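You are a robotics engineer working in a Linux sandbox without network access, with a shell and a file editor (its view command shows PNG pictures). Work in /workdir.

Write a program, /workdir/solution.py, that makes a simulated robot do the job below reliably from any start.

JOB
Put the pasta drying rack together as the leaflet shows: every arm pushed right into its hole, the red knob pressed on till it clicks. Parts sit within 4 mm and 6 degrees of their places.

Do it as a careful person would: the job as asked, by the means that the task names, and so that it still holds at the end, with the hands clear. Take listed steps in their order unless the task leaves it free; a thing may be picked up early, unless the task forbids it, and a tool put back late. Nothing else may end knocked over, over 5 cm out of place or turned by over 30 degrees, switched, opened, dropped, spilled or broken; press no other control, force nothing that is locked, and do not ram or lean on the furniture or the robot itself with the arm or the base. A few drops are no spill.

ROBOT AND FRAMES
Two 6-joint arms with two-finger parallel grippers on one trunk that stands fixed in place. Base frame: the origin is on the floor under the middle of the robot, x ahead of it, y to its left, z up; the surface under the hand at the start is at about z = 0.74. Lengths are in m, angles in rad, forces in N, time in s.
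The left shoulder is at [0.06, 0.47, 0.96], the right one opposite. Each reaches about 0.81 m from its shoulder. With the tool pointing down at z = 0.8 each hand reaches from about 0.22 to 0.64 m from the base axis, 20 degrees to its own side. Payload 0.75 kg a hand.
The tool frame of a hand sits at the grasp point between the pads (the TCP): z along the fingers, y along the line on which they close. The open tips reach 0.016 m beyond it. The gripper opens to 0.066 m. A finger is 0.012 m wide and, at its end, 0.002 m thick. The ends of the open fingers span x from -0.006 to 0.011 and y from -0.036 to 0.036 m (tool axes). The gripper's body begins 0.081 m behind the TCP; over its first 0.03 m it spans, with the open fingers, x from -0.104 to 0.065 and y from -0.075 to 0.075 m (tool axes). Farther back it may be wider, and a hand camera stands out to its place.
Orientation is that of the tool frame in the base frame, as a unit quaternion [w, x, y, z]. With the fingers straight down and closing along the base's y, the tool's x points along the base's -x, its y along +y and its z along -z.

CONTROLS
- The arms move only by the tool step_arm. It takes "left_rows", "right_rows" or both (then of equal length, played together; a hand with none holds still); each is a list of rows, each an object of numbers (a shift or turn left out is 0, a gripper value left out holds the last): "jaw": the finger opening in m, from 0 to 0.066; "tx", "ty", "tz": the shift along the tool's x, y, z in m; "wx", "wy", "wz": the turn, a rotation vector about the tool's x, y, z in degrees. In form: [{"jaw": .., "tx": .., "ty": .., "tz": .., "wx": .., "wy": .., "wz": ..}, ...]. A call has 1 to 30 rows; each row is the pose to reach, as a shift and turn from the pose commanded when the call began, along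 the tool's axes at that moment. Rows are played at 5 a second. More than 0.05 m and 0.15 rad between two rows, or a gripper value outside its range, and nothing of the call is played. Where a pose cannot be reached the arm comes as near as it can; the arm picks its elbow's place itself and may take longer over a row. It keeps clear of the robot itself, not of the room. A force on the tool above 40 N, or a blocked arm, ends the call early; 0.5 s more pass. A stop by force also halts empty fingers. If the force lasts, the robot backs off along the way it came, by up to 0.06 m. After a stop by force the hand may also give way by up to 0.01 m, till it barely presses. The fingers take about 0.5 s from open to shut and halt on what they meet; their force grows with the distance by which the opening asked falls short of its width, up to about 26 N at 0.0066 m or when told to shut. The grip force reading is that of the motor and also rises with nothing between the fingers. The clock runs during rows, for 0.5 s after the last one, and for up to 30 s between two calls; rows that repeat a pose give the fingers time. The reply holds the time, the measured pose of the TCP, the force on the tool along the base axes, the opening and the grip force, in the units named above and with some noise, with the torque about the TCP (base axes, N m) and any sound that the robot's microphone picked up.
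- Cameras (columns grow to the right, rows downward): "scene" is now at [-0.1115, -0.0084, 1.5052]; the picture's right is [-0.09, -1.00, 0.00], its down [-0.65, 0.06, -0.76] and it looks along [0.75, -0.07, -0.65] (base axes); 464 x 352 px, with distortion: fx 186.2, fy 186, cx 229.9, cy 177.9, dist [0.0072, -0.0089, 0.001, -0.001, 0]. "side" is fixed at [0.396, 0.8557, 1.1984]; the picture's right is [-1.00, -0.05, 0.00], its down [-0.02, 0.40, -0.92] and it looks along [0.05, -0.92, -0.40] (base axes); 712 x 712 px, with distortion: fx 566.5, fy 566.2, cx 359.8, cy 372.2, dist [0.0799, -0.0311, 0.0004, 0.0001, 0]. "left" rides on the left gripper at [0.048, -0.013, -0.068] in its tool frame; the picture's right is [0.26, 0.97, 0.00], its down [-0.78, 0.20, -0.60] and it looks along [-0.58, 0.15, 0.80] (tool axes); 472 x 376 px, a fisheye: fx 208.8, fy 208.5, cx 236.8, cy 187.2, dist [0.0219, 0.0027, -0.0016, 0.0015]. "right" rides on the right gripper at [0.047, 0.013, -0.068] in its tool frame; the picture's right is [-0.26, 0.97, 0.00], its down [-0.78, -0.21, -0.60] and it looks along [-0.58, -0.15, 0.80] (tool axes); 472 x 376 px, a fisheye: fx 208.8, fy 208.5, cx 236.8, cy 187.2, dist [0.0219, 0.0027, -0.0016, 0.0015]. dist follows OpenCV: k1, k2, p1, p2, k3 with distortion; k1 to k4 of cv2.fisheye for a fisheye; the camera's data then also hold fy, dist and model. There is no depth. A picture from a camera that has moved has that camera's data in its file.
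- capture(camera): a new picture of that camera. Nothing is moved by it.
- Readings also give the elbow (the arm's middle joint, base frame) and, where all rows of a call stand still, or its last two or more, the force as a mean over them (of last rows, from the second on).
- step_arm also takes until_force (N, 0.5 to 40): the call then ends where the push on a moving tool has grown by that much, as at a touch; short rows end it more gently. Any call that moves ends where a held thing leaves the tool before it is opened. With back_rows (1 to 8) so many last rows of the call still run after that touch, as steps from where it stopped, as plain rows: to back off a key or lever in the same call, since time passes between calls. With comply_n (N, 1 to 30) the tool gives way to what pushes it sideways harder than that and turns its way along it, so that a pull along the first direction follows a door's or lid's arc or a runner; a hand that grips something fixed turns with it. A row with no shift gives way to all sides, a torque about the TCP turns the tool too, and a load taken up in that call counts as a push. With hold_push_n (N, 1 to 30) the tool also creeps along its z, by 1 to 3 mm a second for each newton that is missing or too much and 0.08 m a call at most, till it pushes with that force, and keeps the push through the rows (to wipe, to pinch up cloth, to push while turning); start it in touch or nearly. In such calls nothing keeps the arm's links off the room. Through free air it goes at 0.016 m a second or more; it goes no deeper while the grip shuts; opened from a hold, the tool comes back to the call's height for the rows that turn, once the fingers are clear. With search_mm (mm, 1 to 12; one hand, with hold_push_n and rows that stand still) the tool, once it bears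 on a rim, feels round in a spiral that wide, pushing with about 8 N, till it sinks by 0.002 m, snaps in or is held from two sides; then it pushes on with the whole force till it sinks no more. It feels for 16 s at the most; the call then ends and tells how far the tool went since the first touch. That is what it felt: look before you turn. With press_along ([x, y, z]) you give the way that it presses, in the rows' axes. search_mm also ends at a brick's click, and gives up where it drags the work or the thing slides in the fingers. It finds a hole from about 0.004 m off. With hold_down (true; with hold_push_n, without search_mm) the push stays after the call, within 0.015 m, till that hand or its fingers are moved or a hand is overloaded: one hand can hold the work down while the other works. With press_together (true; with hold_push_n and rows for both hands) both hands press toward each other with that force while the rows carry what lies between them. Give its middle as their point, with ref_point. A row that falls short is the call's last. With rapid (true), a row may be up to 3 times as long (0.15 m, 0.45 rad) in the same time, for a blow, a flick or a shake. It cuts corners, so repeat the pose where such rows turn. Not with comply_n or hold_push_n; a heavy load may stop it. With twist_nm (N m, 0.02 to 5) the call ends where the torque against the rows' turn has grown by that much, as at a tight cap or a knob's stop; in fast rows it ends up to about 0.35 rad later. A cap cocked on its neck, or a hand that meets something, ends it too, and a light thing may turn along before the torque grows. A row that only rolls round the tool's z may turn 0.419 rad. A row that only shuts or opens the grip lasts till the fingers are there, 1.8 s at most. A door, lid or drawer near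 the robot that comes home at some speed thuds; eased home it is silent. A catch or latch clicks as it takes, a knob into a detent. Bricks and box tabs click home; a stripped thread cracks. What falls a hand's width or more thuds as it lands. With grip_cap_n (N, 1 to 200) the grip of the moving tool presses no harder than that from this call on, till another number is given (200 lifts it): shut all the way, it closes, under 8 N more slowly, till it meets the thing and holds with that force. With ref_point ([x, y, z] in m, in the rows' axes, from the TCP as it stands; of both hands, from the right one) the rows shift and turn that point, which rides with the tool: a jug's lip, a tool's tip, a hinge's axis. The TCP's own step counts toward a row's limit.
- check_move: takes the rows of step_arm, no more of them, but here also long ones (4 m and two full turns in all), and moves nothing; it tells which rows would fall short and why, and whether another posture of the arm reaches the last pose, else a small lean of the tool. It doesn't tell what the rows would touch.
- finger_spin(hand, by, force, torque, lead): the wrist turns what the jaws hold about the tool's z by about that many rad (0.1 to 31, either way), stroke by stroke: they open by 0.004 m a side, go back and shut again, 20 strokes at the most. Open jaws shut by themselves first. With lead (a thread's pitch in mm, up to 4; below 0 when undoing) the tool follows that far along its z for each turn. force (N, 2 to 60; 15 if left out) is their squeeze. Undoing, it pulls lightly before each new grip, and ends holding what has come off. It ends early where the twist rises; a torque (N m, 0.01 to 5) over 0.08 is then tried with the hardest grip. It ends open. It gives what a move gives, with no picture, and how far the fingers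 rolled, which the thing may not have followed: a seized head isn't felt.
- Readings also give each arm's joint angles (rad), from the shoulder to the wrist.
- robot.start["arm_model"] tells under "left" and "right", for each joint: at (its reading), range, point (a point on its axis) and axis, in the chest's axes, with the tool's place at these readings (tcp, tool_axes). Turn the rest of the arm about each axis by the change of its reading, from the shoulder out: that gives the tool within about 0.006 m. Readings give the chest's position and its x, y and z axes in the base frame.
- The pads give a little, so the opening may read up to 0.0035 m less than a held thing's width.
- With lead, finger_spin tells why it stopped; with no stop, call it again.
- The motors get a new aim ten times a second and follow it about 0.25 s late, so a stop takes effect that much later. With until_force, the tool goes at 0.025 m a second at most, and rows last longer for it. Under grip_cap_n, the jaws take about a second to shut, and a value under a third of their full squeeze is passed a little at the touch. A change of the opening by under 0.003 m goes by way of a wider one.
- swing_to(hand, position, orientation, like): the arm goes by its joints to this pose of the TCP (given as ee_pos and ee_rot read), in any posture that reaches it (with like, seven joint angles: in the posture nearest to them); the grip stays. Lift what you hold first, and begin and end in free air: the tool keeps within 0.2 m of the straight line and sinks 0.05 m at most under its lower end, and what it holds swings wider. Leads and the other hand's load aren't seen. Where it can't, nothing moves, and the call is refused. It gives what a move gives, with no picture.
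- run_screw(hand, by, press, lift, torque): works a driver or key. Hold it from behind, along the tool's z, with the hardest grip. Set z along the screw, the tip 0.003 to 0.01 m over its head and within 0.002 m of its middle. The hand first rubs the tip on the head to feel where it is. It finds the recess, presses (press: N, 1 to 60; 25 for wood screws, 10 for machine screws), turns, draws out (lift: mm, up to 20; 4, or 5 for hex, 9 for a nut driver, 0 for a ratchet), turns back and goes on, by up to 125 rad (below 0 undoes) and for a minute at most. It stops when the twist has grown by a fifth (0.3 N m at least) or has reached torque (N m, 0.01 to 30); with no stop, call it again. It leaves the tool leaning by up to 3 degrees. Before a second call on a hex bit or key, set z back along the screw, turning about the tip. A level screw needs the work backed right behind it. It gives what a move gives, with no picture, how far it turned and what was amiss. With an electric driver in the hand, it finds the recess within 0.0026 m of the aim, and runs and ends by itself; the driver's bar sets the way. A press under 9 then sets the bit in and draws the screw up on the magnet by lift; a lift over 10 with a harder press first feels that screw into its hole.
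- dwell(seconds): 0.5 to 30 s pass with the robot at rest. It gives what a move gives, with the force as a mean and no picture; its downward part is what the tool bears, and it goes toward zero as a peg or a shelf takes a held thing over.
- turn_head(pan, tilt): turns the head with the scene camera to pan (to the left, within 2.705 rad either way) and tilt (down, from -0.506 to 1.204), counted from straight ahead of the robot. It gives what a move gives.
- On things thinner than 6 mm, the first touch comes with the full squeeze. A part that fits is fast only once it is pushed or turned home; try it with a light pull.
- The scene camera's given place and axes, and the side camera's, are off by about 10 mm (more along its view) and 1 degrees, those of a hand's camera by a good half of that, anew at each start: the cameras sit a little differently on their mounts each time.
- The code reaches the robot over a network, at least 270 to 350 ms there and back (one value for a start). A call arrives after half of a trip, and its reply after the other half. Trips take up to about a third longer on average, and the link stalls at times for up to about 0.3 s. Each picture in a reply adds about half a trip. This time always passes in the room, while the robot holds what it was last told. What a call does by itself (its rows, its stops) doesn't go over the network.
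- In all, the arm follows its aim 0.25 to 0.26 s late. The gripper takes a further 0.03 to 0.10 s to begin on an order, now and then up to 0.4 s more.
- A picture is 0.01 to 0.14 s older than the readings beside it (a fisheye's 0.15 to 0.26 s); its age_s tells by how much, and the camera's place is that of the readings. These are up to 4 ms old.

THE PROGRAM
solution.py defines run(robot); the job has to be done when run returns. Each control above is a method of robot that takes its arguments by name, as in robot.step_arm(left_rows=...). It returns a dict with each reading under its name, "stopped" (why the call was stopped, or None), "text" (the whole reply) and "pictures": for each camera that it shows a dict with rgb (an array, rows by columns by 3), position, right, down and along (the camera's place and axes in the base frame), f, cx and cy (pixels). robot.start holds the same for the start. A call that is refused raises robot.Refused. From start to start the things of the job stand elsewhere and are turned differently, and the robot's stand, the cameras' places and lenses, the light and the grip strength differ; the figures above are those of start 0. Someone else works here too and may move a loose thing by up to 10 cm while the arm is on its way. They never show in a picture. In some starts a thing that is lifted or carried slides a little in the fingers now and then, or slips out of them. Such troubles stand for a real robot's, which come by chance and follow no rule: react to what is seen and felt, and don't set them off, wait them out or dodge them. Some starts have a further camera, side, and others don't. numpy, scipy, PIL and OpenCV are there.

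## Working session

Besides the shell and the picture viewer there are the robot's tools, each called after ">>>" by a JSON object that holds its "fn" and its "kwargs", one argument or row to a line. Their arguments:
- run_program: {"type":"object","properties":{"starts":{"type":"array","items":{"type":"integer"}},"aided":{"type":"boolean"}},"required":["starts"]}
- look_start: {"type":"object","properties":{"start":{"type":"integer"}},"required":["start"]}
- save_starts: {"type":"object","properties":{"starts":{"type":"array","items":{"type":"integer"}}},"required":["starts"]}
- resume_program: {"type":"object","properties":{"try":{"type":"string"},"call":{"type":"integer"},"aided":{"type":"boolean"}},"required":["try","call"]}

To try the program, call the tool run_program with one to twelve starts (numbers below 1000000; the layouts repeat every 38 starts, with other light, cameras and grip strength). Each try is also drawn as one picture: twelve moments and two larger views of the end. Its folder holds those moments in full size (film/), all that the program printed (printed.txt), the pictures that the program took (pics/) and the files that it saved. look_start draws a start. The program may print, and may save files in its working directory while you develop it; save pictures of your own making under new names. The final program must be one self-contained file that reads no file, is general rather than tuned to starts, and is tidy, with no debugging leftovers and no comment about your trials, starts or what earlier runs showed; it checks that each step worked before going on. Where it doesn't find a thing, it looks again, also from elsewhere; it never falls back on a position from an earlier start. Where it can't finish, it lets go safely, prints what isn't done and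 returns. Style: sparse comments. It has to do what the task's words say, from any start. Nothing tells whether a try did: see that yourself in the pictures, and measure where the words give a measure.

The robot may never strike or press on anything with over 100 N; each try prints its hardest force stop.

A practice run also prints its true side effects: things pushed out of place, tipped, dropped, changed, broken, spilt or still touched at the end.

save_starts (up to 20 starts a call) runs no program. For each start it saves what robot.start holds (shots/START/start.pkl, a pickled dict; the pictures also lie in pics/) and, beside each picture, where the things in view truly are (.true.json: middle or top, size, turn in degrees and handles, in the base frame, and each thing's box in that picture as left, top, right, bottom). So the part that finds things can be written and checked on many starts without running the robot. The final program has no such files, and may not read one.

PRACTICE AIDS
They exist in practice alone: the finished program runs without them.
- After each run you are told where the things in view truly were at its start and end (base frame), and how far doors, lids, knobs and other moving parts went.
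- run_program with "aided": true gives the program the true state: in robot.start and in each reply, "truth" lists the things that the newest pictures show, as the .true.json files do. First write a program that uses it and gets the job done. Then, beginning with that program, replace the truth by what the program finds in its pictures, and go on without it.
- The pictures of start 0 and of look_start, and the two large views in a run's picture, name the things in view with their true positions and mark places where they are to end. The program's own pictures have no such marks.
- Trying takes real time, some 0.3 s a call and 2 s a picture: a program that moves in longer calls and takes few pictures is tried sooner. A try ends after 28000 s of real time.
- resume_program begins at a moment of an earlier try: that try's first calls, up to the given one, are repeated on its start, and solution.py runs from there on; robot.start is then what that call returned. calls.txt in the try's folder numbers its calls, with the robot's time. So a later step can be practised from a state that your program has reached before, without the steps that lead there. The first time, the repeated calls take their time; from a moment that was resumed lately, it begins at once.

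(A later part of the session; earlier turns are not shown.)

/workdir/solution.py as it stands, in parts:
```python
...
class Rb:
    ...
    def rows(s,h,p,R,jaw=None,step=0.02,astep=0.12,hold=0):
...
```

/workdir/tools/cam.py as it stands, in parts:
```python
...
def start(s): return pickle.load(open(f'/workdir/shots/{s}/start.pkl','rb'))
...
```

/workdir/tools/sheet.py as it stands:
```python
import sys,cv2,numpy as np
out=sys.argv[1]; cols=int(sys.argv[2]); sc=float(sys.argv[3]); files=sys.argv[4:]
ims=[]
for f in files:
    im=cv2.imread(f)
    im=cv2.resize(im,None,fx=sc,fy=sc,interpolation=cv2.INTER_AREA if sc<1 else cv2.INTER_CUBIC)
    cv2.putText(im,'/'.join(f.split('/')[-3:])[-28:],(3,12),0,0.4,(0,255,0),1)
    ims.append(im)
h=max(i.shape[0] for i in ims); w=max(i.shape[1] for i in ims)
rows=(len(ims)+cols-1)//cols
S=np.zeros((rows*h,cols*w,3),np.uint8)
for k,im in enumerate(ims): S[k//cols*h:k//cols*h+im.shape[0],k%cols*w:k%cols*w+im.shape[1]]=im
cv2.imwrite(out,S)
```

View /workdir/tmp/a.png

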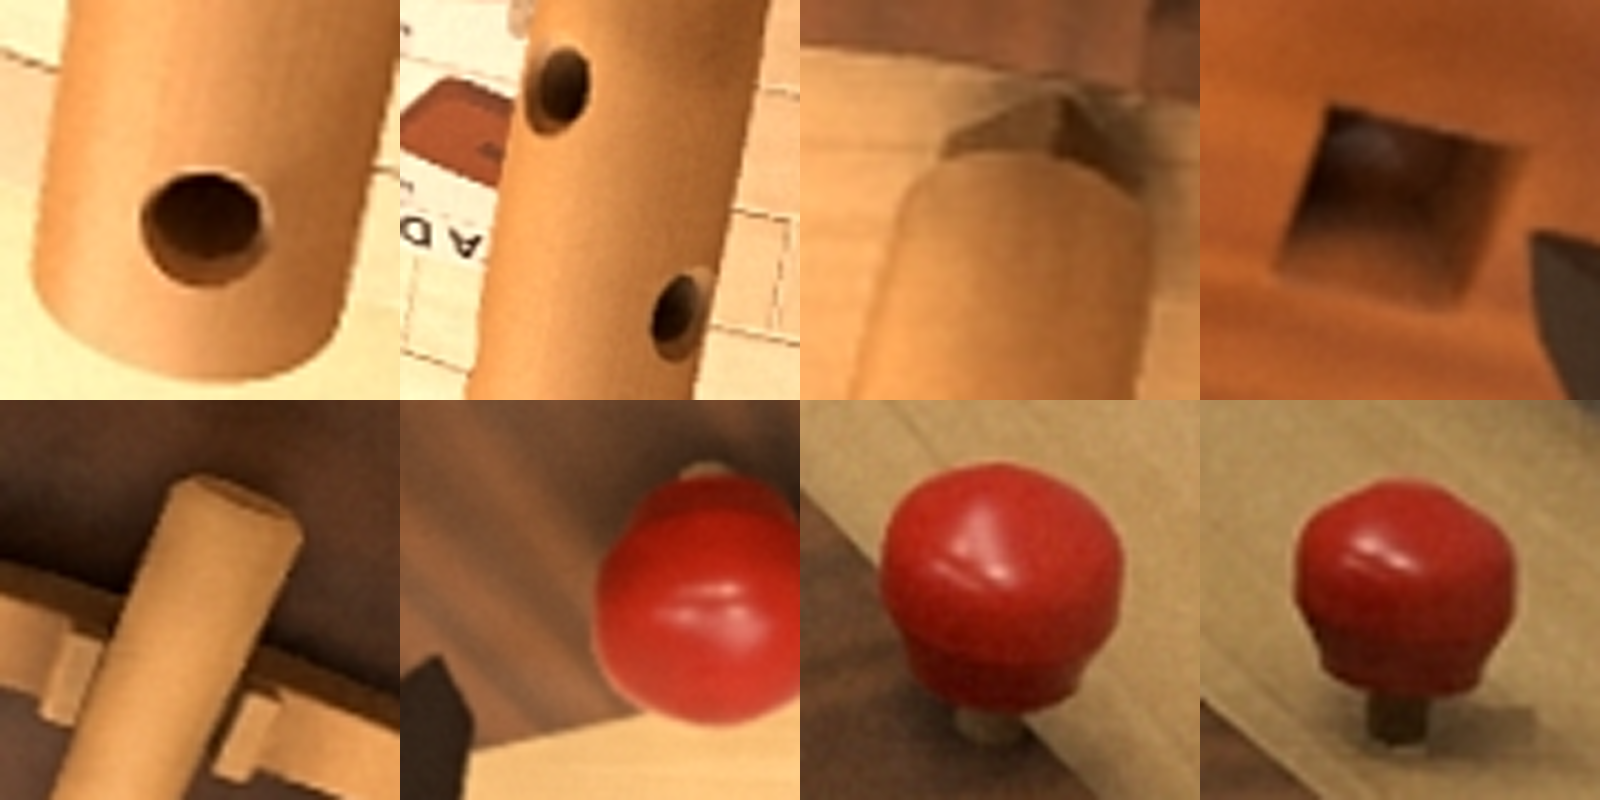

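```bash
cd /workdir; cat > exp/base.py <<'E'
import numpy as np, cv2, pickle, time
from scipy.spatial.transform import Rotation as Rot
np.set_printoptions(precision=4, suppress=True, linewidth=160)
def unit(v):
    v=np.asarray(v,float); return v/np.linalg.norm(v)
def q2R(q): return Rot.from_quat([q[1],q[2],q[3],q[0]]).as_matrix()
def R2q(R):
    q=Rot.from_matrix(R).as_quat(); return [float(q[3]),float(q[0]),float(q[1]),float(q[2])]
def rot(v): return Rot.from_rotvec(v).as_matrix()
def rv(R): return Rot.from_matrix(R[:3,:3]).as_rotvec()
def frame(p=(0,0,0),R=np.eye(3)):
    T=np.eye(4); T[:3,:3]=R; T[:3,3]=p; return T
inv=np.linalg.inv
def toolR(az,pitch,roll=0):
    a,p=np.radians([az,pitch]); z=np.array([np.cos(a)*np.cos(p),np.sin(a)*np.cos(p),-np.sin(p)])
    y=np.array([-np.sin(a),np.cos(a),0]); R=np.c_[np.cross(y,z),y,z]
    return R@rot([0,0,np.radians(roll)])
L1,L2,L3,OFF=0.30594,0.3,0.2,0.1974
LO=np.array([-3.054,-1.815,0.035,-3.054,-1.833,-3.054]); HI=np.array([3.054,1.2217,3.107,3.054,2.199,3.054])
def Rz(a): return rot([0,0,a])
def Ry(a): return rot([0,a,0])
def fk(h,q):
    M=np.diag([1,-1 if h=='left' else 1,1.])
    e=np.array([0.06,-0.47,0.96])+Rz(q[0])@Ry(q[1]+OFF)[:,2]*L1
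    F=Rz(q[0])@Ry(q[1]+q[2]); w=e+F[:,2]*L2
    R=F@Rz(q[3])@Ry(q[4])@Rz(q[5])
    return frame(M@(w+R[:,2]*L3),M@R@M)
def ik(h,T,flip=False):
    M=np.diag([1,-1 if h=='left' else 1,1.]); R=M@T[:3,:3]@M
    w=M@T[:3,3]-R[:,2]*L3-[0.06,-0.47,0.96]; d=np.linalg.norm(w)
    if d>L1+L2-1e-4: return None
    q1=np.arctan2(w[1],w[0]); a=np.arctan2(np.hypot(w[0],w[1]),w[2])
    u=a-np.arccos((L1*L1+d*d-L2*L2)/(2*L1*d)); f=a+np.arccos((L2*L2+d*d-L1*L1)/(2*L2*d))
    W=(Rz(q1)@Ry(f)).T@R; s=-1 if flip else 1
    q=np.array([q1,u-OFF,f-u+OFF,np.arctan2(s*W[1,2],s*W[0,2]),s*np.arccos(np.clip(W[2,2],-1,1)),np.arctan2(s*W[2,1],-s*W[2,0])])
    return q if np.all(q>LO) and np.all(q<HI) else None
LOG=[]
class Rb:
    def __init__(s,robot):
        s.r=robot; s.last=robot.start; LOG.append(('start',{},robot.start,None)); s.cmd={h:s.pose(h) for h in ('left','right')}; s.truth=robot.start.get('truth')
    def call(s,name,**k):
        try: o=getattr(s.r,name)(**k)
        except s.r.Refused as e:
            print('REFUSED',name,e); return None
        if 'left_ee_pos' in o: s.last=o
        s.truth=o.get('truth',s.truth)
        LOG.append((name,k,o,{h:s.cmd[h].copy() for h in s.cmd}))
        if o.get('stopped'): print('stopped',name,o['stopped'])
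        ex=[l for l in o['text'].split('\n') if not l.startswith(('t:','left_','right_','chest','head','taken','left joints allow','right joints allow'))]
        if ex: print(len(LOG)-1,'NOTE',ex)
        return o
    def pose(s,h): return frame(s.last[h+'_ee_pos'],q2R(s.last[h+'_ee_rot']))
    def q(s,h): return np.delete(s.last[h+'_joint angles'],2)
    def swing(s,h,T,**k):
        s.cmd[h]=T.copy()
        return s.call('swing_to',hand=h,position=[float(x) for x in T[:3,3]],orientation=R2q(T[:3,:3]),**k)
    def play(s,paths,jaw=None,**k):
        n=max(len(p) for p in paths.values())
        for i in range(0,n,30):
            a={}
            for h,p in paths.items():
                p=(list(p)+[p[-1]]*n)[:n][i:i+30]; rows=[]
                for T in p:
                    D=inv(s.cmd[h])@T
                    r=dict(zip(['tx','ty','tz','wx','wy','wz'],[float(x) for x in np.r_[D[:3,3],np.degrees(rv(D))]]))
                    if jaw is not None: r['jaw']=jaw
                    rows.append(r)
                a[h+'_rows']=rows; s.cmd[h]=p[-1].copy()
            o=s.call('step_arm',**a,**k)
        return o
    def seg(s,A,B,step=0.025,astep=0.12):
        d=B[:3,3]-A[:3,3]; w=rv(A[:3,:3].T@B[:3,:3])
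        n=int(max(1,np.ceil(np.linalg.norm(d)/step),np.ceil(np.linalg.norm(w)/astep)))
        return [frame(A[:3,3]+d*i/n,A[:3,:3]@rot(w*i/n)) for i in range(1,n+1)]
    def line(s,h,T,jaw=None,step=0.025,hold=0,**k):
        return s.play({h:s.seg(s.cmd[h],T,step)+[T]*hold},jaw,**k)
    def joint(s,h,T,jaw=None,hold=0):
        a=ik(h,s.cmd[h]); b=ik(h,T)
        if b is None: print('no ik',T[:3,3]); return None
        n=int(np.ceil(np.abs(b-a).max()/0.06))+1
        while n>1:
            p=[fk(h,a+(b-a)*i/(n-1)) for i in range(n)]
            if max(max(np.linalg.norm(B[:3,3]-A[:3,3])/0.04,np.linalg.norm(rv(inv(A)@B))/0.13) for A,B in zip(p,p[1:]))<1: break
            n+=2
        return s.play({h:p[1:]+[T]*(1+hold)},jaw)
    def jaw(s,h,j,**k): return s.play({h:[s.cmd[h]]*2},j,**k)
    def cap(s,c): return s.call('capture',camera=c)
    def err(s,h):
        P=s.pose(h); C=s.cmd[h]
        return np.r_[(P[:3,3]-C[:3,3])*1000,np.degrees(rv(P[:3,:3]@C[:3,:3].T))].round(1)
    def thing(s,n): return [t for t in s.truth if t['name']==n]
def save(): pickle.dump(LOG,open('log.pkl','wb'))
E
cat > exp/e2.py <<'E'
def run(robot):
    b=Rb(robot); h='left'
    for hh in ('left','right'): print((fk(hh,b.q(hh))-b.pose(hh))[:3].ravel(), ik(hh,b.pose(hh))-b.q(hh))
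    foot=np.array(b.thing('rack foot')[0]['centre'])
    b.swing('right',frame([0.3,-0.35,1.0],toolR(20,80)))
    T=frame(foot+[0,0.06,0.12],toolR(-90,62,180))
    b.swing(h,frame([0.35,0.2,1.05],toolR(-10,85)))
    b.joint(h,T,hold=2); print(b.q(h),b.err(h)); b.cap(h)
    b.call('dwell',seconds=2); print('dwell',b.err(h))
    for ax in range(3):
        P0=b.pose(h)[:3,3]
        for k,d in enumerate([1,2,3,4,6,8,6,4,2,0,-2,-4,-8,-4,0]):
            U=T.copy(); U[ax,3]+=d/1000; b.line(h,U,hold=1)
            print(ax,d,((b.pose(h)[:3,3]-P0)*1000).round(1),b.err(h)[3:],((b.q(h)-ik(h,U))*1000).round(0),b.last[h+'_wrist_force'])
            if d in (8,-8,0): b.cap(h)
    q=ik(h,T)
    for sg in (1,-1):
        p=[fk(h,q+sg*a*np.array([1,1,1,1,1,1])*(-1)**i) for i,a in enumerate(np.repeat(np.linspace(0.02,0.002,10),1))]
        b.play({h:p+[T,T]}); print('dither',b.err(h),((b.q(h)-q)*1000).round(0)); b.cap(h)
    for j in (0.04,0.012,0.0):
        b.jaw(h,j); b.call('dwell',seconds=0.5); print(b.last[h+'_width'],b.last[h+'_grasp_force']); b.cap(h)
    b.jaw(h,0.066)
    for az,pt,rl,d in [(-90,50,180,0.1),(-110,62,180,0.12),(-70,62,180,0.12),(-90,62,140,0.12),(-50,80,90,0.1),(-50,85,0,0.1),(-50,60,0,0.1),(-20,70,0,0.12),(-80,70,0,0.12),(-50,85,-90,0.1)]:
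        R=toolR(az,pt,rl)
        if b.joint(h,frame(foot+[0,0,0.013]-R[:,2]*d,R),hold=2): print(b.q(h),b.err(h)); b.cap(h)
    b.cap('side')
    save()
E
cat exp/base.py exp/e2.py > solution.py
```

```text
(no output)
```

>>> {"fn": "run_program", "kwargs": {
  "starts": [0],
  "aided": true
}}

```text
start 0: the program ran to its end; ended at 157 s after 100 calls; force stops 0; side effects: none; picture: runs/005_start0/film.png
truly, at the start (base frame, m): rack foot middle [0.412, 0.001, 0.753], turned 110.0 degrees; rack post middle [0.695, 0.236, 0.862], turned -60.0 degrees; drying arm middle [0.393, 0.295, 0.77], turned -99.0 degrees; drying arm middle [0.424, -0.346, 0.77], turned -64.0 degrees; drying arm middle [0.441, 0.288, 0.77], turned -99.0 degrees; drying arm middle [0.467, -0.325, 0.77], turned -64.0 degrees; drying arm middle [0.488, 0.28, 0.77], turned -99.0 degrees; drying arm middle [0.51, -0.304, 0.77], turned -64.0 degrees; drying arm middle [0.535, 0.273, 0.77], turned -99.0 degrees; drying arm middle [0.553, -0.283, 0.77], turned -64.0 degrees; top knob middle [0.615, -0.248, 0.773], turned 112.0 degrees; drying board middle [0.518, 0.276, 0.756], turned -99.0 degrees; drying board middle [0.535, -0.291, 0.754], turned -64.0 degrees
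truly, at the end (base frame, m): rack foot middle [0.412, 0.001, 0.753], turned 110.0 degrees; rack post middle [0.695, 0.236, 0.862], turned -60.0 degrees; drying arm middle [0.393, 0.295, 0.77], turned -99.0 degrees; drying arm middle [0.424, -0.346, 0.77], turned -64.0 degrees; drying arm middle [0.441, 0.288, 0.77], turned -99.0 degrees; drying arm middle [0.467, -0.325, 0.77], turned -64.0 degrees; drying arm middle [0.488, 0.28, 0.77], turned -99.0 degrees; drying arm middle [0.51, -0.304, 0.77], turned -64.0 degrees; drying arm middle [0.535, 0.273, 0.77], turned -99.0 degrees; drying arm middle [0.553, -0.283, 0.77], turned -64.0 degrees; top knob middle [0.615, -0.248, 0.773], turned 112.0 degrees; drying board middle [0.518, 0.276, 0.756], turned -99.0 degrees; drying board middle [0.535, -0.291, 0.754], turned -64.0 degrees
[-8.5, 8.6, -0.6]
1 -4 [ 2.8 -2.4  3.9] [ 0.7  0.8 -0. ] [-1. 10. 10.  2.  1. -4.] [-9.3, 9.0, 1.3]
1 -8 [ 3.8 -5.6  3. ] [ 0.7  0.8 -0. ] [-5. 11. 10.  4. -0. -8.] [-9.8, 9.6, 0.9]
1 -4 [ 4.  -5.1  2.6] [ 0.7  0.8 -0. ] [ 1. 20. -2. -0.  3.  1.] [4.2, -4.9, 0.1]
1 0 [ 1.8  0.1 -2.7] [ 1.3  1.4 -0.2] [ 3. 28.  0. -2.  5. -1.] [7.9, -7.4, -0.9]
2 1 [-0.1  0.1  0. ] [ 1.3  1.4 -0.2] [ 1. 27.  1. -0.  1. -2.] [5.5, -5.7, -2.4]
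2 2 [-0.2  0.2  0. ] [ 1.3  1.4 -0.2] [ 1. 29.  2.  1. -1. -4.] [10.7, -8.3, -1.9]
2 3 [-0.2  0.3  0.1] [ 1.3  1.4 -0.2] [ 1. 30.  5.  2. -3. -6.] [9.6, -8.7, -3.3]
2 4 [-0.5  0.6  0.2] [ 1.3  1.5 -0.2] [ 1. 32.  6.  3. -3. -5.] [1.6, -2.2, -5.1]
2 6 [-1.5  1.2  0. ] [ 1.6  1.9 -0.2] [ 1. 34.  7.  2. -0. -6.] [-0.6, 1.2, -5.8]
2 8 [-1.9  1.5  0.9] [ 1.8  1.9 -0.2] [ 1. 37.  7.  0.  1. -3.] [-0.7, 0.5, -6.5]
2 6 [-1.4  1.3  1.5] [ 1.6  1.9 -0.2] [ 1. 34.  5. -2.  6.  0.] [1.7, -1.1, -4.3]
2 4 [-1.1  1.1  1.9] [ 1.6  1.9 -0.2] [ 1. 29.  1. -4.  8.  4.] [1.6, -1.6, -2.4]
2 2 [-0.5  0.7  2.3] [ 1.4  1.5 -0.2] [ 1. 26. -1. -4.  9.  5.] [1.2, -0.7, -1.2]
2 0 [0.2 0.2 2.6] [ 1.3  1.4 -0.2] [ 1. 23. -3. -7. 10.  4.] [1.2, -1.1, -0.2]
2 -2 [ 1.1 -0.6  3. ] [ 1.   1.1 -0.2] [ 1. 20. -5. -5. 10.  5.] [1.8, -1.2, 1.4]
2 -4 [ 1.3 -0.8  2.6] [ 0.9  0.9 -0.1] [ 1. 16. -4. -4.  7.  3.] [5.6, -4.6, 1.3]
2 -8 [ 2.2 -1.9  2.4] [ 0.4  0.6 -0.1] [ 1. 12. -7. -4.  7.  4.] [1.8, -0.8, 4.6]
2 -4 [ 1.7 -1.4  1.9] [ 0.6  0.7 -0.2] [ 1. 18. -2.  1.  1. -3.] [1.7, -2.8, -0.9]
2 0 [ 0.3 -0.1  1.2] [ 1.   1.1 -0.2] [ 1. 25.  2.  2.  1. -4.] [0.4, 0.6, -3.2]
dither [ -4.2   3.  -14.6   1.3   1.1  -0.1] [ 3. 23.  7. -3. -4.  1.]
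dither [ -3.5   5.1 -15.1   1.3   1.4  -0.2] [-2. 23. 11.  0.  3. -6.]
0.0401 0.1
0.012 0.1
0.0 20.0
[0.668 0.569 1.674 0.944 0.672 1.538] [-3.1  1.4 -3.   0.7  0.4 -0.3]
[0.679 0.702 1.241 0.522 1.103 1.691] [-2.2  3.3 -6.6  0.5  0.8  0.2]
[0.827 0.494 1.648 0.325 0.609 2.515] [ -3.3   3.7 -17.8   1.7   1.5  -0.2]
[0.735 0.555 1.503 0.494 0.824 2.705] [-2.5  3.7 -6.4  0.9  0.6 -0.4]
[ 0.927  0.742  1.124 -0.007  1.122 -1.508] [-1.2  4.9 -7.9  0.8  0.9  0.2]
[ 0.93   0.855  0.902 -0.007  1.314  0.054] [-2.1  2.6 -8.6  0.9  0.5 -0.2]
[ 0.942  0.517  1.7   -0.082  0.449  0.134] [ -1.8   4.5 -18.5   2.    1.5  -0. ]
[ 1.047  0.606  1.351 -0.269  0.949  0.827] [-2.8  3.5 -8.   0.9  0.8  0. ]
[ 0.827  0.606  1.379  0.232  0.906 -0.688] [ -2.3   2.3 -16.6   1.5   1.1  -0. ]
[ 0.929  0.855  0.901 -0.002  1.316  1.625] [-1.7  2.8 -7.8  0.7  0.7  0. ]
```

```bash
cd /workdir; head -32 runs/005_start0/printed.txt | cut -c1-200;  P=runs/005_start0/pics; python3 tools/sheet.py tmp/a.png 4 1 $(ls $P/*left.png | sed -n '2p;14,16p;17,24p')
```

```text
[ 0.      0.0012  0.0003  0.0003  0.0012  0.     -0.0011 -0.0003 -0.0003 -0.0011 -0.      0.0003] [ 0.0002 -0.0008  0.0021 -0.0006 -0.0003  0.0013]
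[ 0.     -0.     -0.0013  0.0005 -0.      0.      0.0006  0.0004  0.0012  0.0006  0.     -0.0001] [ 0.0008 -0.003   0.0052 -0.0013 -0.0024  0.0009]
[0.731 0.55  1.513 0.49  0.829 2.002] [-4.4  3.9 -8.5  1.2  0.7 -0.8]
dwell [-3.8  3.3 -8.3  1.2  0.7 -0.7]
0 1 [0.6 0.5 0.1] [ 1.1  0.6 -0.6] [ 1. 10.  9. -8.  4. -5.] [-4.8, 3.8, 1.5]
0 2 [ 2.5 -0.1  1.1] [ 0.8  0.6 -0.3] [ 1.  8.  8. -4.  2. -3.] [-8.1, 5.2, 1.1]
0 3 [3.  0.1 1.2] [ 0.8  0.7 -0.3] [ 0.  7. 12. -1.  0. -3.] [-7.8, 5.4, 1.7]
0 4 [ 3.6 -0.6  0.8] [ 0.8  0.7 -0.3] [ 1.  9. 11. -1. -0. -2.] [-9.9, 7.7, 1.4]
0 6 [ 5.3 -0.3  0.7] [ 0.8  0.8 -0.2] [ 2.  7. 14. -0. -0. -2.] [-9.8, 8.9, 1.8]
0 8 [ 6.6 -1.5  0.7] [ 0.8  0.8 -0.2] [ 4.  7. 12.  1. -2. -1.] [-10.6, 8.3, 0.3]
0 6 [ 6.7 -1.6  0.7] [ 0.8  0.8 -0.2] [ 1. 12.  3. -0.  3. -2.] [-1.9, 2.3, 1.8]
0 4 [ 6.2 -1.1 -0.4] [ 0.8  0.9 -0.2] [-2. 17. -1. -1.  7. -2.] [5.3, -4.5, 2.0]
0 2 [ 4.4 -1.1 -2.2] [ 1.   0.9 -0.3] [-1. 21. -4. -2.  8. -3.] [5.5, -4.9, 1.1]
0 0 [ 2.2 -1.1 -4.4] [ 1.1  1.  -0.3] [-0. 26. -5. -3.  5. -4.] [7.3, -4.8, -0.5]
0 -2 [-0.1 -0.4 -6.6] [ 1.3  1.3 -0.3] [-2. 30. -4. -3.  6. -4.] [9.2, -7.7, -1.3]
0 -4 [-2.5 -0.3 -8.6] [ 1.4  1.4 -0.3] [-1. 35. -4. -3.  7. -4.] [10.3, -9.2, -2.4]
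0 -8 [ -7.2   0.7 -10.3] [ 1.6  1.7 -0.3] [-2. 35.  1. -3.  6. -6.] [12.1, -10.4, -4.5]
0 -4 [-6.5 -0.3 -8.5] [ 1.5  1.4 -0.3] [ 4. 27. 10. -1. -0. -2.] [-3.1, 2.1, -5.0]
0 0 [-1.6 -1.4 -3.3] [ 1.   1.1 -0.2] [ 5. 18. 11.  0. -2. -1.] [-7.3, 5.3, -2.2]
1 1 [0.5 0.2 0.3] [ 0.9  1.  -0.2] [ 4. 20.  6. -1.  0.  2.] [-4.5, 3.4, -1.5]
1 2 [0.9 0.6 0.2] [ 0.9  1.  -0.2] [ 6. 22.  2. -2.  1.  3.] [2.0, -2.8, 0.3]
1 3 [1.5 1.2 0.1] [ 1.   1.  -0.2] [ 6. 24. -1. -3.  1.  2.] [5.7, -5.7, 0.5]
1 4 [ 2.4  3.2 -0.7] [ 0.9  1.  -0.2] [ 2. 24. -2. -2.  2.  1.] [6.7, -5.2, 0.1]
1 6 [ 1.   5.3 -3.3] [ 1.3  1.5 -0.2] [ 3. 28.  2. -2.  2.  2.] [9.1, -7.5, -2.3]
1 8 [ 1.1  7.5 -4.4] [ 1.4  1.5 -0.2] [ 4. 32. -2. -3.  4.  2.] [9.2, -8.1, -2.6]
1 6 [ 1.   7.6 -4.3] [ 1.4  1.5 -0.2] [ 0. 28.  7. -1.  2. -3.] [5.9, -5.9, -3.4]
1 4 [ 1.2  6.7 -3.7] [ 1.3  1.4 -0. ] [-1. 22. 11.  1.  1. -4.] [-3.9, 3.6, -3.1]
1 2 [ 2.5  4.6 -1.4] [1.1 1.3 0.1] [-3. 18. 11.  3. -0. -5.] [-5.9, 5.3, -2.3]
1 0 [2.4 1.5 1.5] [ 0.9  1.1 -0. ] [-2. 14.  7.  2.  1. -3.] [-7.8, 6.9, -0.7]
1 -2 [ 3.1 -0.2  3.8] [0.8 0.9 0. ] [-2. 12.  7.  1.  2. -2.] [-8.5, 8.6, -0.6]
1 -4 [ 2.8 -2.4  3.9] [ 0.7  0.8 -0. ] [-1. 10. 10.  2.  1. -4.] [-9.3, 9.0, 1.3]
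1 -8 [ 3.8 -5.6  3. ] [ 0.7  0.8 -0. ] [-5. 11. 10.  4. -0. -8.] [-9.8, 9.6, 0.9]
```

View /workdir/tmp/a.png

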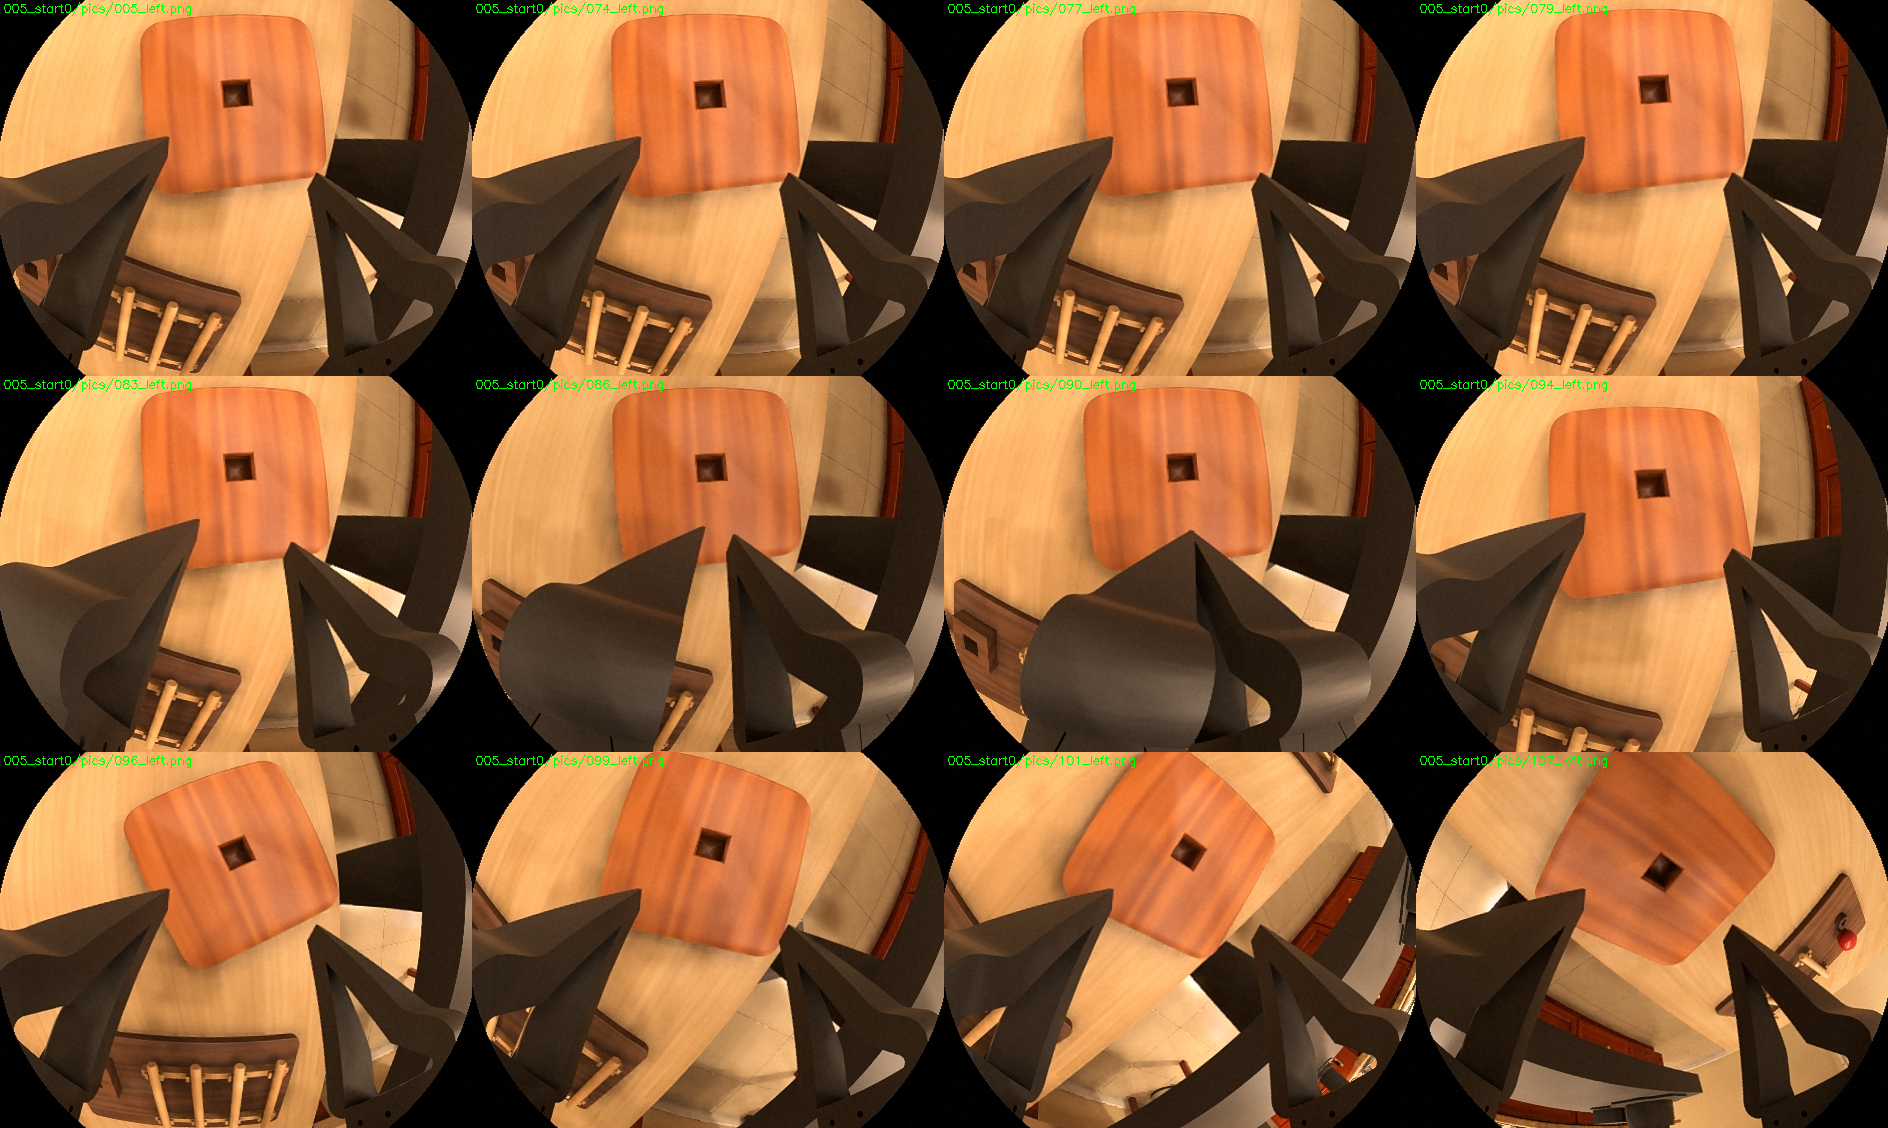

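```bash
cd /workdir; cat > tools/vis.py <<'E'
import numpy as np,cv2,pickle,sys
sys.path.insert(0,'/workdir/exp')
from base import *
class View:
    def __init__(s,p):
        s.p=p; s.img=p['rgb'].astype(np.float32)
        u,_,v=np.linalg.svd(np.c_[p['right'],p['down'],p['along']]); s.T=frame(p['position'],u@v)
        s.fish=p['model']=='fisheye'; s.k=np.asarray(p['dist']); s.f=np.array([p['f'],p['fy']]); s.c=np.array([p['cx'],p['cy']])
        h,w=s.img.shape[:2]; yy,xx=np.mgrid[:h,:w]
        s.ok=np.ones((h,w),np.uint8)
        if s.fish: s.ok[np.hypot(xx-s.c[0],yy-s.c[1])>232]=0
    def project(s,X):
        x,y,z=X[...,0],X[...,1],X[...,2]; d=s.k
        if s.fish:
            r=np.hypot(x,y)+1e-12; t=np.arctan2(r,z); t2=t*t
            g=t*(1+t2*(d[0]+t2*(d[1]+t2*(d[2]+t2*d[3]))))/r; u,v=x*g,y*g
        else:
            x,y=x/z,y/z; r2=x*x+y*y; k=1+r2*(d[0]+r2*(d[1]+r2*d[4]))
            u=x*k+2*d[2]*x*y+d[3]*(r2+2*x*x); v=y*k+d[2]*(r2+2*y*y)+2*d[3]*x*y
        return np.stack([u,v],-1)*s.f+s.c
    def rays(s,uv):
        K=np.array([[s.f[0],0,s.c[0]],[0,s.f[1],s.c[1]],[0,0,1]]); uv=np.asarray(uv,float).reshape(-1,1,2)
        n=(cv2.fisheye.undistortPoints if s.fish else cv2.undistortPoints)(uv,K,s.k).reshape(-1,2)
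        n=np.c_[n,np.ones(len(n))]; return n/np.linalg.norm(n,axis=1,keepdims=True)
    def sample(s,uv,img=None):
        uv=uv.astype(np.float32); return cv2.remap(s.img if img is None else img,uv[...,0],uv[...,1],cv2.INTER_LINEAR)
def ap(T,P): return P@T[:3,:3].T+T[:3,3]
def twist(x): return frame(x[:3],rot(x[3:6]))
def search(v,P,D,reach):
    uv=v.project(P); t=v.project(P+1e-4*D)-uv; t/=np.linalg.norm(t,axis=1,keepdims=True)+1e-12; n=np.c_[-t[:,1],t[:,0]]
    s=np.arange(-reach-1,reach+1.01,0.5); G=uv[:,None]+s[None,:,None]*n[:,None]
    prof=sum(v.sample(G+k*t[:,None]) for k in (-1.2,0,1.2))/3
    ok=v.sample(G,v.ok.astype(np.float32))>0.99
    g=np.linalg.norm(prof[:,2:]-prof[:,:-2],axis=2)*(ok[:,2:]&ok[:,:-2]); s=s[1:-1]
    pk=(g[:,1:-1]>=g[:,2:])&(g[:,1:-1]>g[:,:-2])&(g[:,2:]>0)&(g[:,:-2]>0)
    sc=pk*np.sqrt(g[:,1:-1])*np.exp(-0.5*(s[1:-1]/(0.7*reach))**2); i=sc.argmax(1)+1; r=np.arange(len(i))
    a,b,c=g[r,i-1],g[r,i],g[r,i+1]; off=s[i]+0.25*(a-c)/np.minimum(a-2*b+c,-1e-6)
    w=(sc.max(1)>0)*np.clip((b-2.5)/8,0,1)
    off=np.where(w>0,off,0)
    return uv+off[:,None]*n,n,w
def fit(model,x,sig,reaches=(8,6,4,3,2,2),x0=None):
    # model(x, xs) -> [(view,P,D)], visibility decided at xs
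    x=np.array(x,float); x0=x.copy() if x0 is None else x0; sig=np.array(sig,float)
    for reach in reaches:
        xs=x.copy(); M=model(x,xs); S=[search(v,P,D,reach) for v,P,D in M]; w0=np.concatenate([s[2] for s in S])
        res=lambda x:np.concatenate([((v.project(P)-s[0])*s[1]).sum(1) for (v,P,D),s in zip(model(x,xs),S)])
        r=res(x); J=np.stack([(res(x+np.eye(len(x))[i]*1e-5)-r)/1e-5 for i in range(len(x))],1); dx=np.zeros(len(x))
        for c in (reach*0.6,reach*0.4,reach*0.25,reach*0.25):
            w=w0/(1+((r+J@dx)/c)**2)**2
            H=J.T@(J*w[:,None])+np.diag(sig**-2.); dx=-np.linalg.solve(H,J.T@(w*r)+(x-x0)/sig**2)
        x=x+dx; r=r+J@dx
    return x,dict(r=r,w=w0,H=H,M=model(x,xs),S=S,inl=((np.abs(r)<1)*(w0>0.2)).mean(),rms=np.sqrt((w*r*r).sum()/w.sum()))
def draw(v,P,S=None,sc=3,box=None):
    im=cv2.resize(v.p['rgb'][...,::-1],None,fx=sc,fy=sc,interpolation=cv2.INTER_CUBIC)
    uv=v.project(P)
    for u in uv: cv2.circle(im,tuple(int(a) for a in np.clip((u+0.5)*sc,-1e4,1e4)),1,(255,0,0),-1)
    if S is not None:
        for u,w in zip(S[0],S[2]):
            if w>0.1: cv2.circle(im,tuple(int(a) for a in (u+0.5)*sc),1,(0,255,0),-1)
    return im
def rsquare(a,r,z,n=10,nc=4):
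    P=[];N=[]
    for k in range(4):
        R=Rz(k*np.pi/2)
        for t in (np.arange(n)+.5)/n*2-1: P.append(R@[a,t*(a-r),z]); N.append(R@[1,0,0])
        for t in (np.arange(nc)+.5)/max(nc,1)*np.pi/2: P.append(R@[a-r+r*np.cos(t),a-r+r*np.sin(t),z]); N.append(R@[np.cos(t),np.sin(t),0])
    return np.array(P),np.array(N)
def load(run): return pickle.load(open(f'/workdir/runs/{run}/log.pkl','rb'))
def shots(L,cam):
    last=None
    for i,(n,k,o,c) in enumerate(L):
        if 'left_ee_pos' in o: last=o
        if n=='capture' and cam in o['pictures']: yield i,View(o['pictures'][cam]),last,o.get('truth')
def tool(o,h): return frame(o[h+'_ee_pos'],q2R(o[h+'_ee_rot']))
E
cat > tmp/f1.py <<'E'
import sys; sys.path.insert(0,'tools')
from vis import *
L=load('005_start0'); F=frame([0.412,0.001,0.766],Rz(np.radians(110)))
import functools
U={}
def rs(a,r,z,n,nc):
    if (n,nc) not in U:
        P1,N=rsquare(1,0,0,n,nc); P2,_=rsquare(1,1,0,n,nc); U[n,nc]=(P1,P2-P1,N)
    P1,dP,N=U[n,nc]; return P1*a+dP*r+[0,0,z],N
def footedges(T,Ts,g=(0.08,0.02,0.0105,0.0,0.0)):
    eye=inv(Ts)[:3,3]
    P,N=rs(g[0],g[1],-g[3],12,4); P0,_=rs(0.08,0.02,0,12,4); face=((eye-P0)*N).sum(1)
    Pb,_=rs(g[0],g[1],-0.026+g[4],12,4); S,SN=rs(g[2],0.002,0,5,0)
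    P=np.r_[P[face<0],Pb[face>0.02],S]; N=np.r_[N[face<0],N[face>0.02],SN]
    return ap(T,P),np.cross([0,0,1],N)@T[:3,:3].T
if __name__=='__main__':
  ims=[];TT=[]
  for i,v,o,t in shots(L,'left'):
    v.ok&=cv2.erode((v.img.max(2)>95).astype(np.uint8)|(np.mgrid[:376,:472][0]<125).astype(np.uint8),np.ones((5,5),np.uint8))
    T0=inv(v.T)@F
    # socket blob for the first guess
    dark=(cv2.GaussianBlur(v.img.sum(2),(0,0),4)); u=v.project(T0[:3,3]); yy,xx=np.mgrid[:376,:472]; dark[(np.hypot(xx-u[0],yy-u[1])>35)]=999
    j=np.unravel_index(dark.argmin(),dark.shape); r=v.rays([j[::-1]])[0]; a=unit(T0[:3,3]); T1=frame(R=rot(np.cross(a,r)))@T0
    x,inf=fit(lambda x,xs:[(v,*footedges(T1@twist(x),T1@twist(xs)))],np.zeros(6),[.01]*3+[.1]*3,(12,10,8,6,4,3,2,2))
    T=T1@twist(x); C=F@inv(T); Tl=tool(o,'left'); E=inv(Tl)@C@inv(v.T)@Tl; TT.append((v,T))
    print(i,'inl %.2f rms %.2f'%(inf['inl'],inf['rms']),'tcp err base',(Tl[:3,:3]@E[:3,3]*1000).round(1),'tool',(E[:3,3]*1000).round(1),'rot tool',np.degrees(rv(E)).round(2),np.delete(o['left_joint angles'],2))
    ims.append(draw(v,inf['M'][0][1],inf['S'][0],2)[:500])
  cv2.imwrite('tmp/a.png',np.vstack([np.hstack([ims[0],ims[-1]]),np.hstack([ims[-4],ims[-6]])]))
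  TT=TT[-11:]
  x,inf=fit(lambda x,xs:[(v,*footedges(T@twist(x[4+6*i:]),T@twist(xs[4+6*i:]),(0.08,*x[:4]))) for i,(v,T) in enumerate(TT)],[0.02,0.0105,0,0]+[0]*66,[.01]*4+([.01]*3+[.1]*3)*11,(3,2,2,2))
  print(x[:4],inf['inl'],inf['rms'])
E
time python3 tmp/f1.py
```

```text
4 inl 0.83 rms 0.22 tcp err base [-1.2 -2.8 -4.2] tool [0.6 1.1 5.1] rot tool [ 1.16 -1.05 -1.17] [0.731 0.55  1.513 0.49  0.829 2.002]
12 inl 0.87 rms 0.22 tcp err base [-0.7 -4.  -3.3] tool [2.  0.6 4.8] rot tool [ 0.98 -1.56 -1.16] [0.723 0.565 1.485 0.496 0.836 2.004]
17 inl 0.87 rms 0.23 tcp err base [ 0.  -4.2 -3. ] tool [ 2.3 -0.1  4.6] rot tool [ 0.75 -1.74 -1.27] [0.73  0.565 1.501 0.496 0.826 2.004]
21 inl 0.85 rms 0.24 tcp err base [-0.2 -3.8 -2.9] tool [2.1 0.1 4.3] rot tool [ 0.69 -1.61 -1.44] [0.74  0.557 1.538 0.499 0.81  2.005]
24 inl 0.88 rms 0.22 tcp err base [-0.6 -4.1 -2.7] tool [2.4 0.5 4.3] rot tool [ 0.84 -1.69 -1.33] [0.735 0.557 1.517 0.499 0.819 2.007]
31 inl 0.82 rms 0.23 tcp err base [ 0.3 -3.9 -2.9] tool [ 2.2 -0.4  4.4] rot tool [ 0.53 -1.64 -1.44] [0.721 0.555 1.532 0.504 0.819 1.988]
36 inl 0.87 rms 0.20 tcp err base [-0.1 -5.2 -1.9] tool [3.7 0.  4.1] rot tool [ 0.63 -2.16 -1.54] [0.728 0.553 1.513 0.501 0.822 2.005]
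40 inl 0.76 rms 0.21 tcp err base [-0.1 -2.3 -4.3] tool [ 0.  -0.   4.9] rot tool [ 0.84 -0.87 -1.17] [0.738 0.567 1.487 0.494 0.826 2.021]
43 inl 0.83 rms 0.23 tcp err base [-0.6 -3.6 -3.2] tool [1.8 0.5 4.5] rot tool [ 0.95 -1.6  -1.25] [0.733 0.567 1.506 0.497 0.826 2.007]
50 inl 0.86 rms 0.25 tcp err base [-0.6 -3.9 -3.1] tool [2.1 0.5 4.5] rot tool [ 0.81 -1.68 -1.36] [0.731 0.564 1.504 0.49  0.84  2.018]
55 inl 0.86 rms 0.23 tcp err base [-0.4 -5.1 -2.4] tool [3.5 0.3 4.4] rot tool [ 0.83 -2.11 -1.44] [0.731 0.562 1.503 0.492 0.831 2.012]
59 inl 0.87 rms 0.24 tcp err base [ 0.2 -4.3 -2.8] tool [ 2.5 -0.2  4.5] rot tool [ 0.57 -1.7  -1.35] [0.731 0.564 1.506 0.504 0.81  1.998]
62 inl 0.86 rms 0.22 tcp err base [ 0.4 -5.3 -2.1] tool [ 3.8 -0.4  4.3] rot tool [ 0.36 -2.27 -1.53] [0.731 0.564 1.508 0.501 0.822 2.004]
64 inl 0.83 rms 0.23 tcp err base [ 0.6 -5.5 -1.5] tool [ 4.2 -0.6  3.8] rot tool [ 0.47 -2.4  -1.59] [0.733 0.562 1.513 0.496 0.817 2.009]
66 inl 0.82 rms 0.21 tcp err base [-0.9 -2.9 -3.5] tool [1.1 0.8 4.5] rot tool [ 0.99 -1.21 -1.24] [0.728 0.562 1.517 0.499 0.824 2.002]
69 inl 0.77 rms 0.21 tcp err base [-0.2 -3.9 -2.8] tool [2.2 0.1 4.2] rot tool [ 0.76 -1.7  -1.41] [0.728 0.562 1.511 0.496 0.824 2.004]
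72 inl 0.76 rms 0.24 tcp err base [-0.4 -4.  -2.8] tool [2.3 0.3 4.3] rot tool [ 0.85 -1.71 -1.24] [0.73  0.56  1.511 0.494 0.822 2.004]
75 inl 0.80 rms 0.24 tcp err base [-0.4 -3.5 -3.4] tool [1.6 0.3 4.6] rot tool [ 0.94 -1.33 -1.21] [0.73  0.56  1.511 0.494 0.827 2.004]
78 inl 0.81 rms 0.24 tcp err base [-0.7 -5.1 -2.2] tool [2.6 0.6 5. ] rot tool [ 0.62 -2.1  -1.49] [0.668 0.569 1.674 0.944 0.672 1.538]
80 inl 0.87 rms 0.22 tcp err base [-0.3 -4.7 -3.1] tool [ 2.6 -1.3  4.8] rot tool [ 0.17 -1.97 -1.64] [0.679 0.702 1.241 0.522 1.103 1.691]
82 inl 0.80 rms 0.19 tcp err base [ 0.8 -2.8 -3.2] tool [1.2 0.1 4.1] rot tool [ 0.72 -0.79 -1.16] [0.827 0.494 1.648 0.325 0.609 2.515]
84 inl 0.77 rms 0.20 tcp err base [-3.1 -4.2 -2. ] tool [0.1 4.2 3.7] rot tool [ 2.31 -0.48 -0.4 ] [0.735 0.555 1.503 0.494 0.824 2.705]
88 inl 0.69 rms 0.19 tcp err base [-2.4 -3.9 -2.9] tool [-4.3  1.   3.1] rot tool [ 0.45  1.14 -1.62] [ 0.927  0.742  1.124 -0.007  1.122 -1.508]
90 inl 0.70 rms 0.19 tcp err base [ 2.2 -2.9 -3.2] tool [-3.4 -0.1  3.4] rot tool [ 0.48 -0.12 -1.79] [ 0.93   0.855  0.902 -0.007  1.314  0.054]
92 inl 0.67 rms 0.21 tcp err base [-3.5 -9.5 -6.6] tool [-1.4 -8.8  8.2] rot tool [-2.82 -1.48 -0.04] [ 0.942  0.517  1.7   -0.082  0.449  0.134]
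94 inl 0.84 rms 0.23 tcp err base [ 2.5 -4.1 -2.7] tool [-2.7 -3.   3.8] rot tool [-0.2  -0.7  -1.27] [ 1.047  0.606  1.351 -0.269  0.949  0.827]
96 inl 0.76 rms 0.18 tcp err base [-2.6 -3.5 -3.8] tool [-1.6 -3.1  4.6] rot tool [-1.   -0.37 -1.32] [ 0.827  0.606  1.379  0.232  0.906 -0.688]
99 inl 0.69 rms 0.19 tcp err base [ 1.9 -0.3 -3.9] tool [-1.2 -1.2  4. ] rot tool [ 0.8  -0.51 -1.72] [ 0.929  0.855  0.901 -0.002  1.316  1.625]
[ 0.0202  0.0109 -0.0028 -0.0025] 0.7947019867549668 0.18050773420066726
real	0m2.121s
user	0m2.175s
sys	0m0.312s
```

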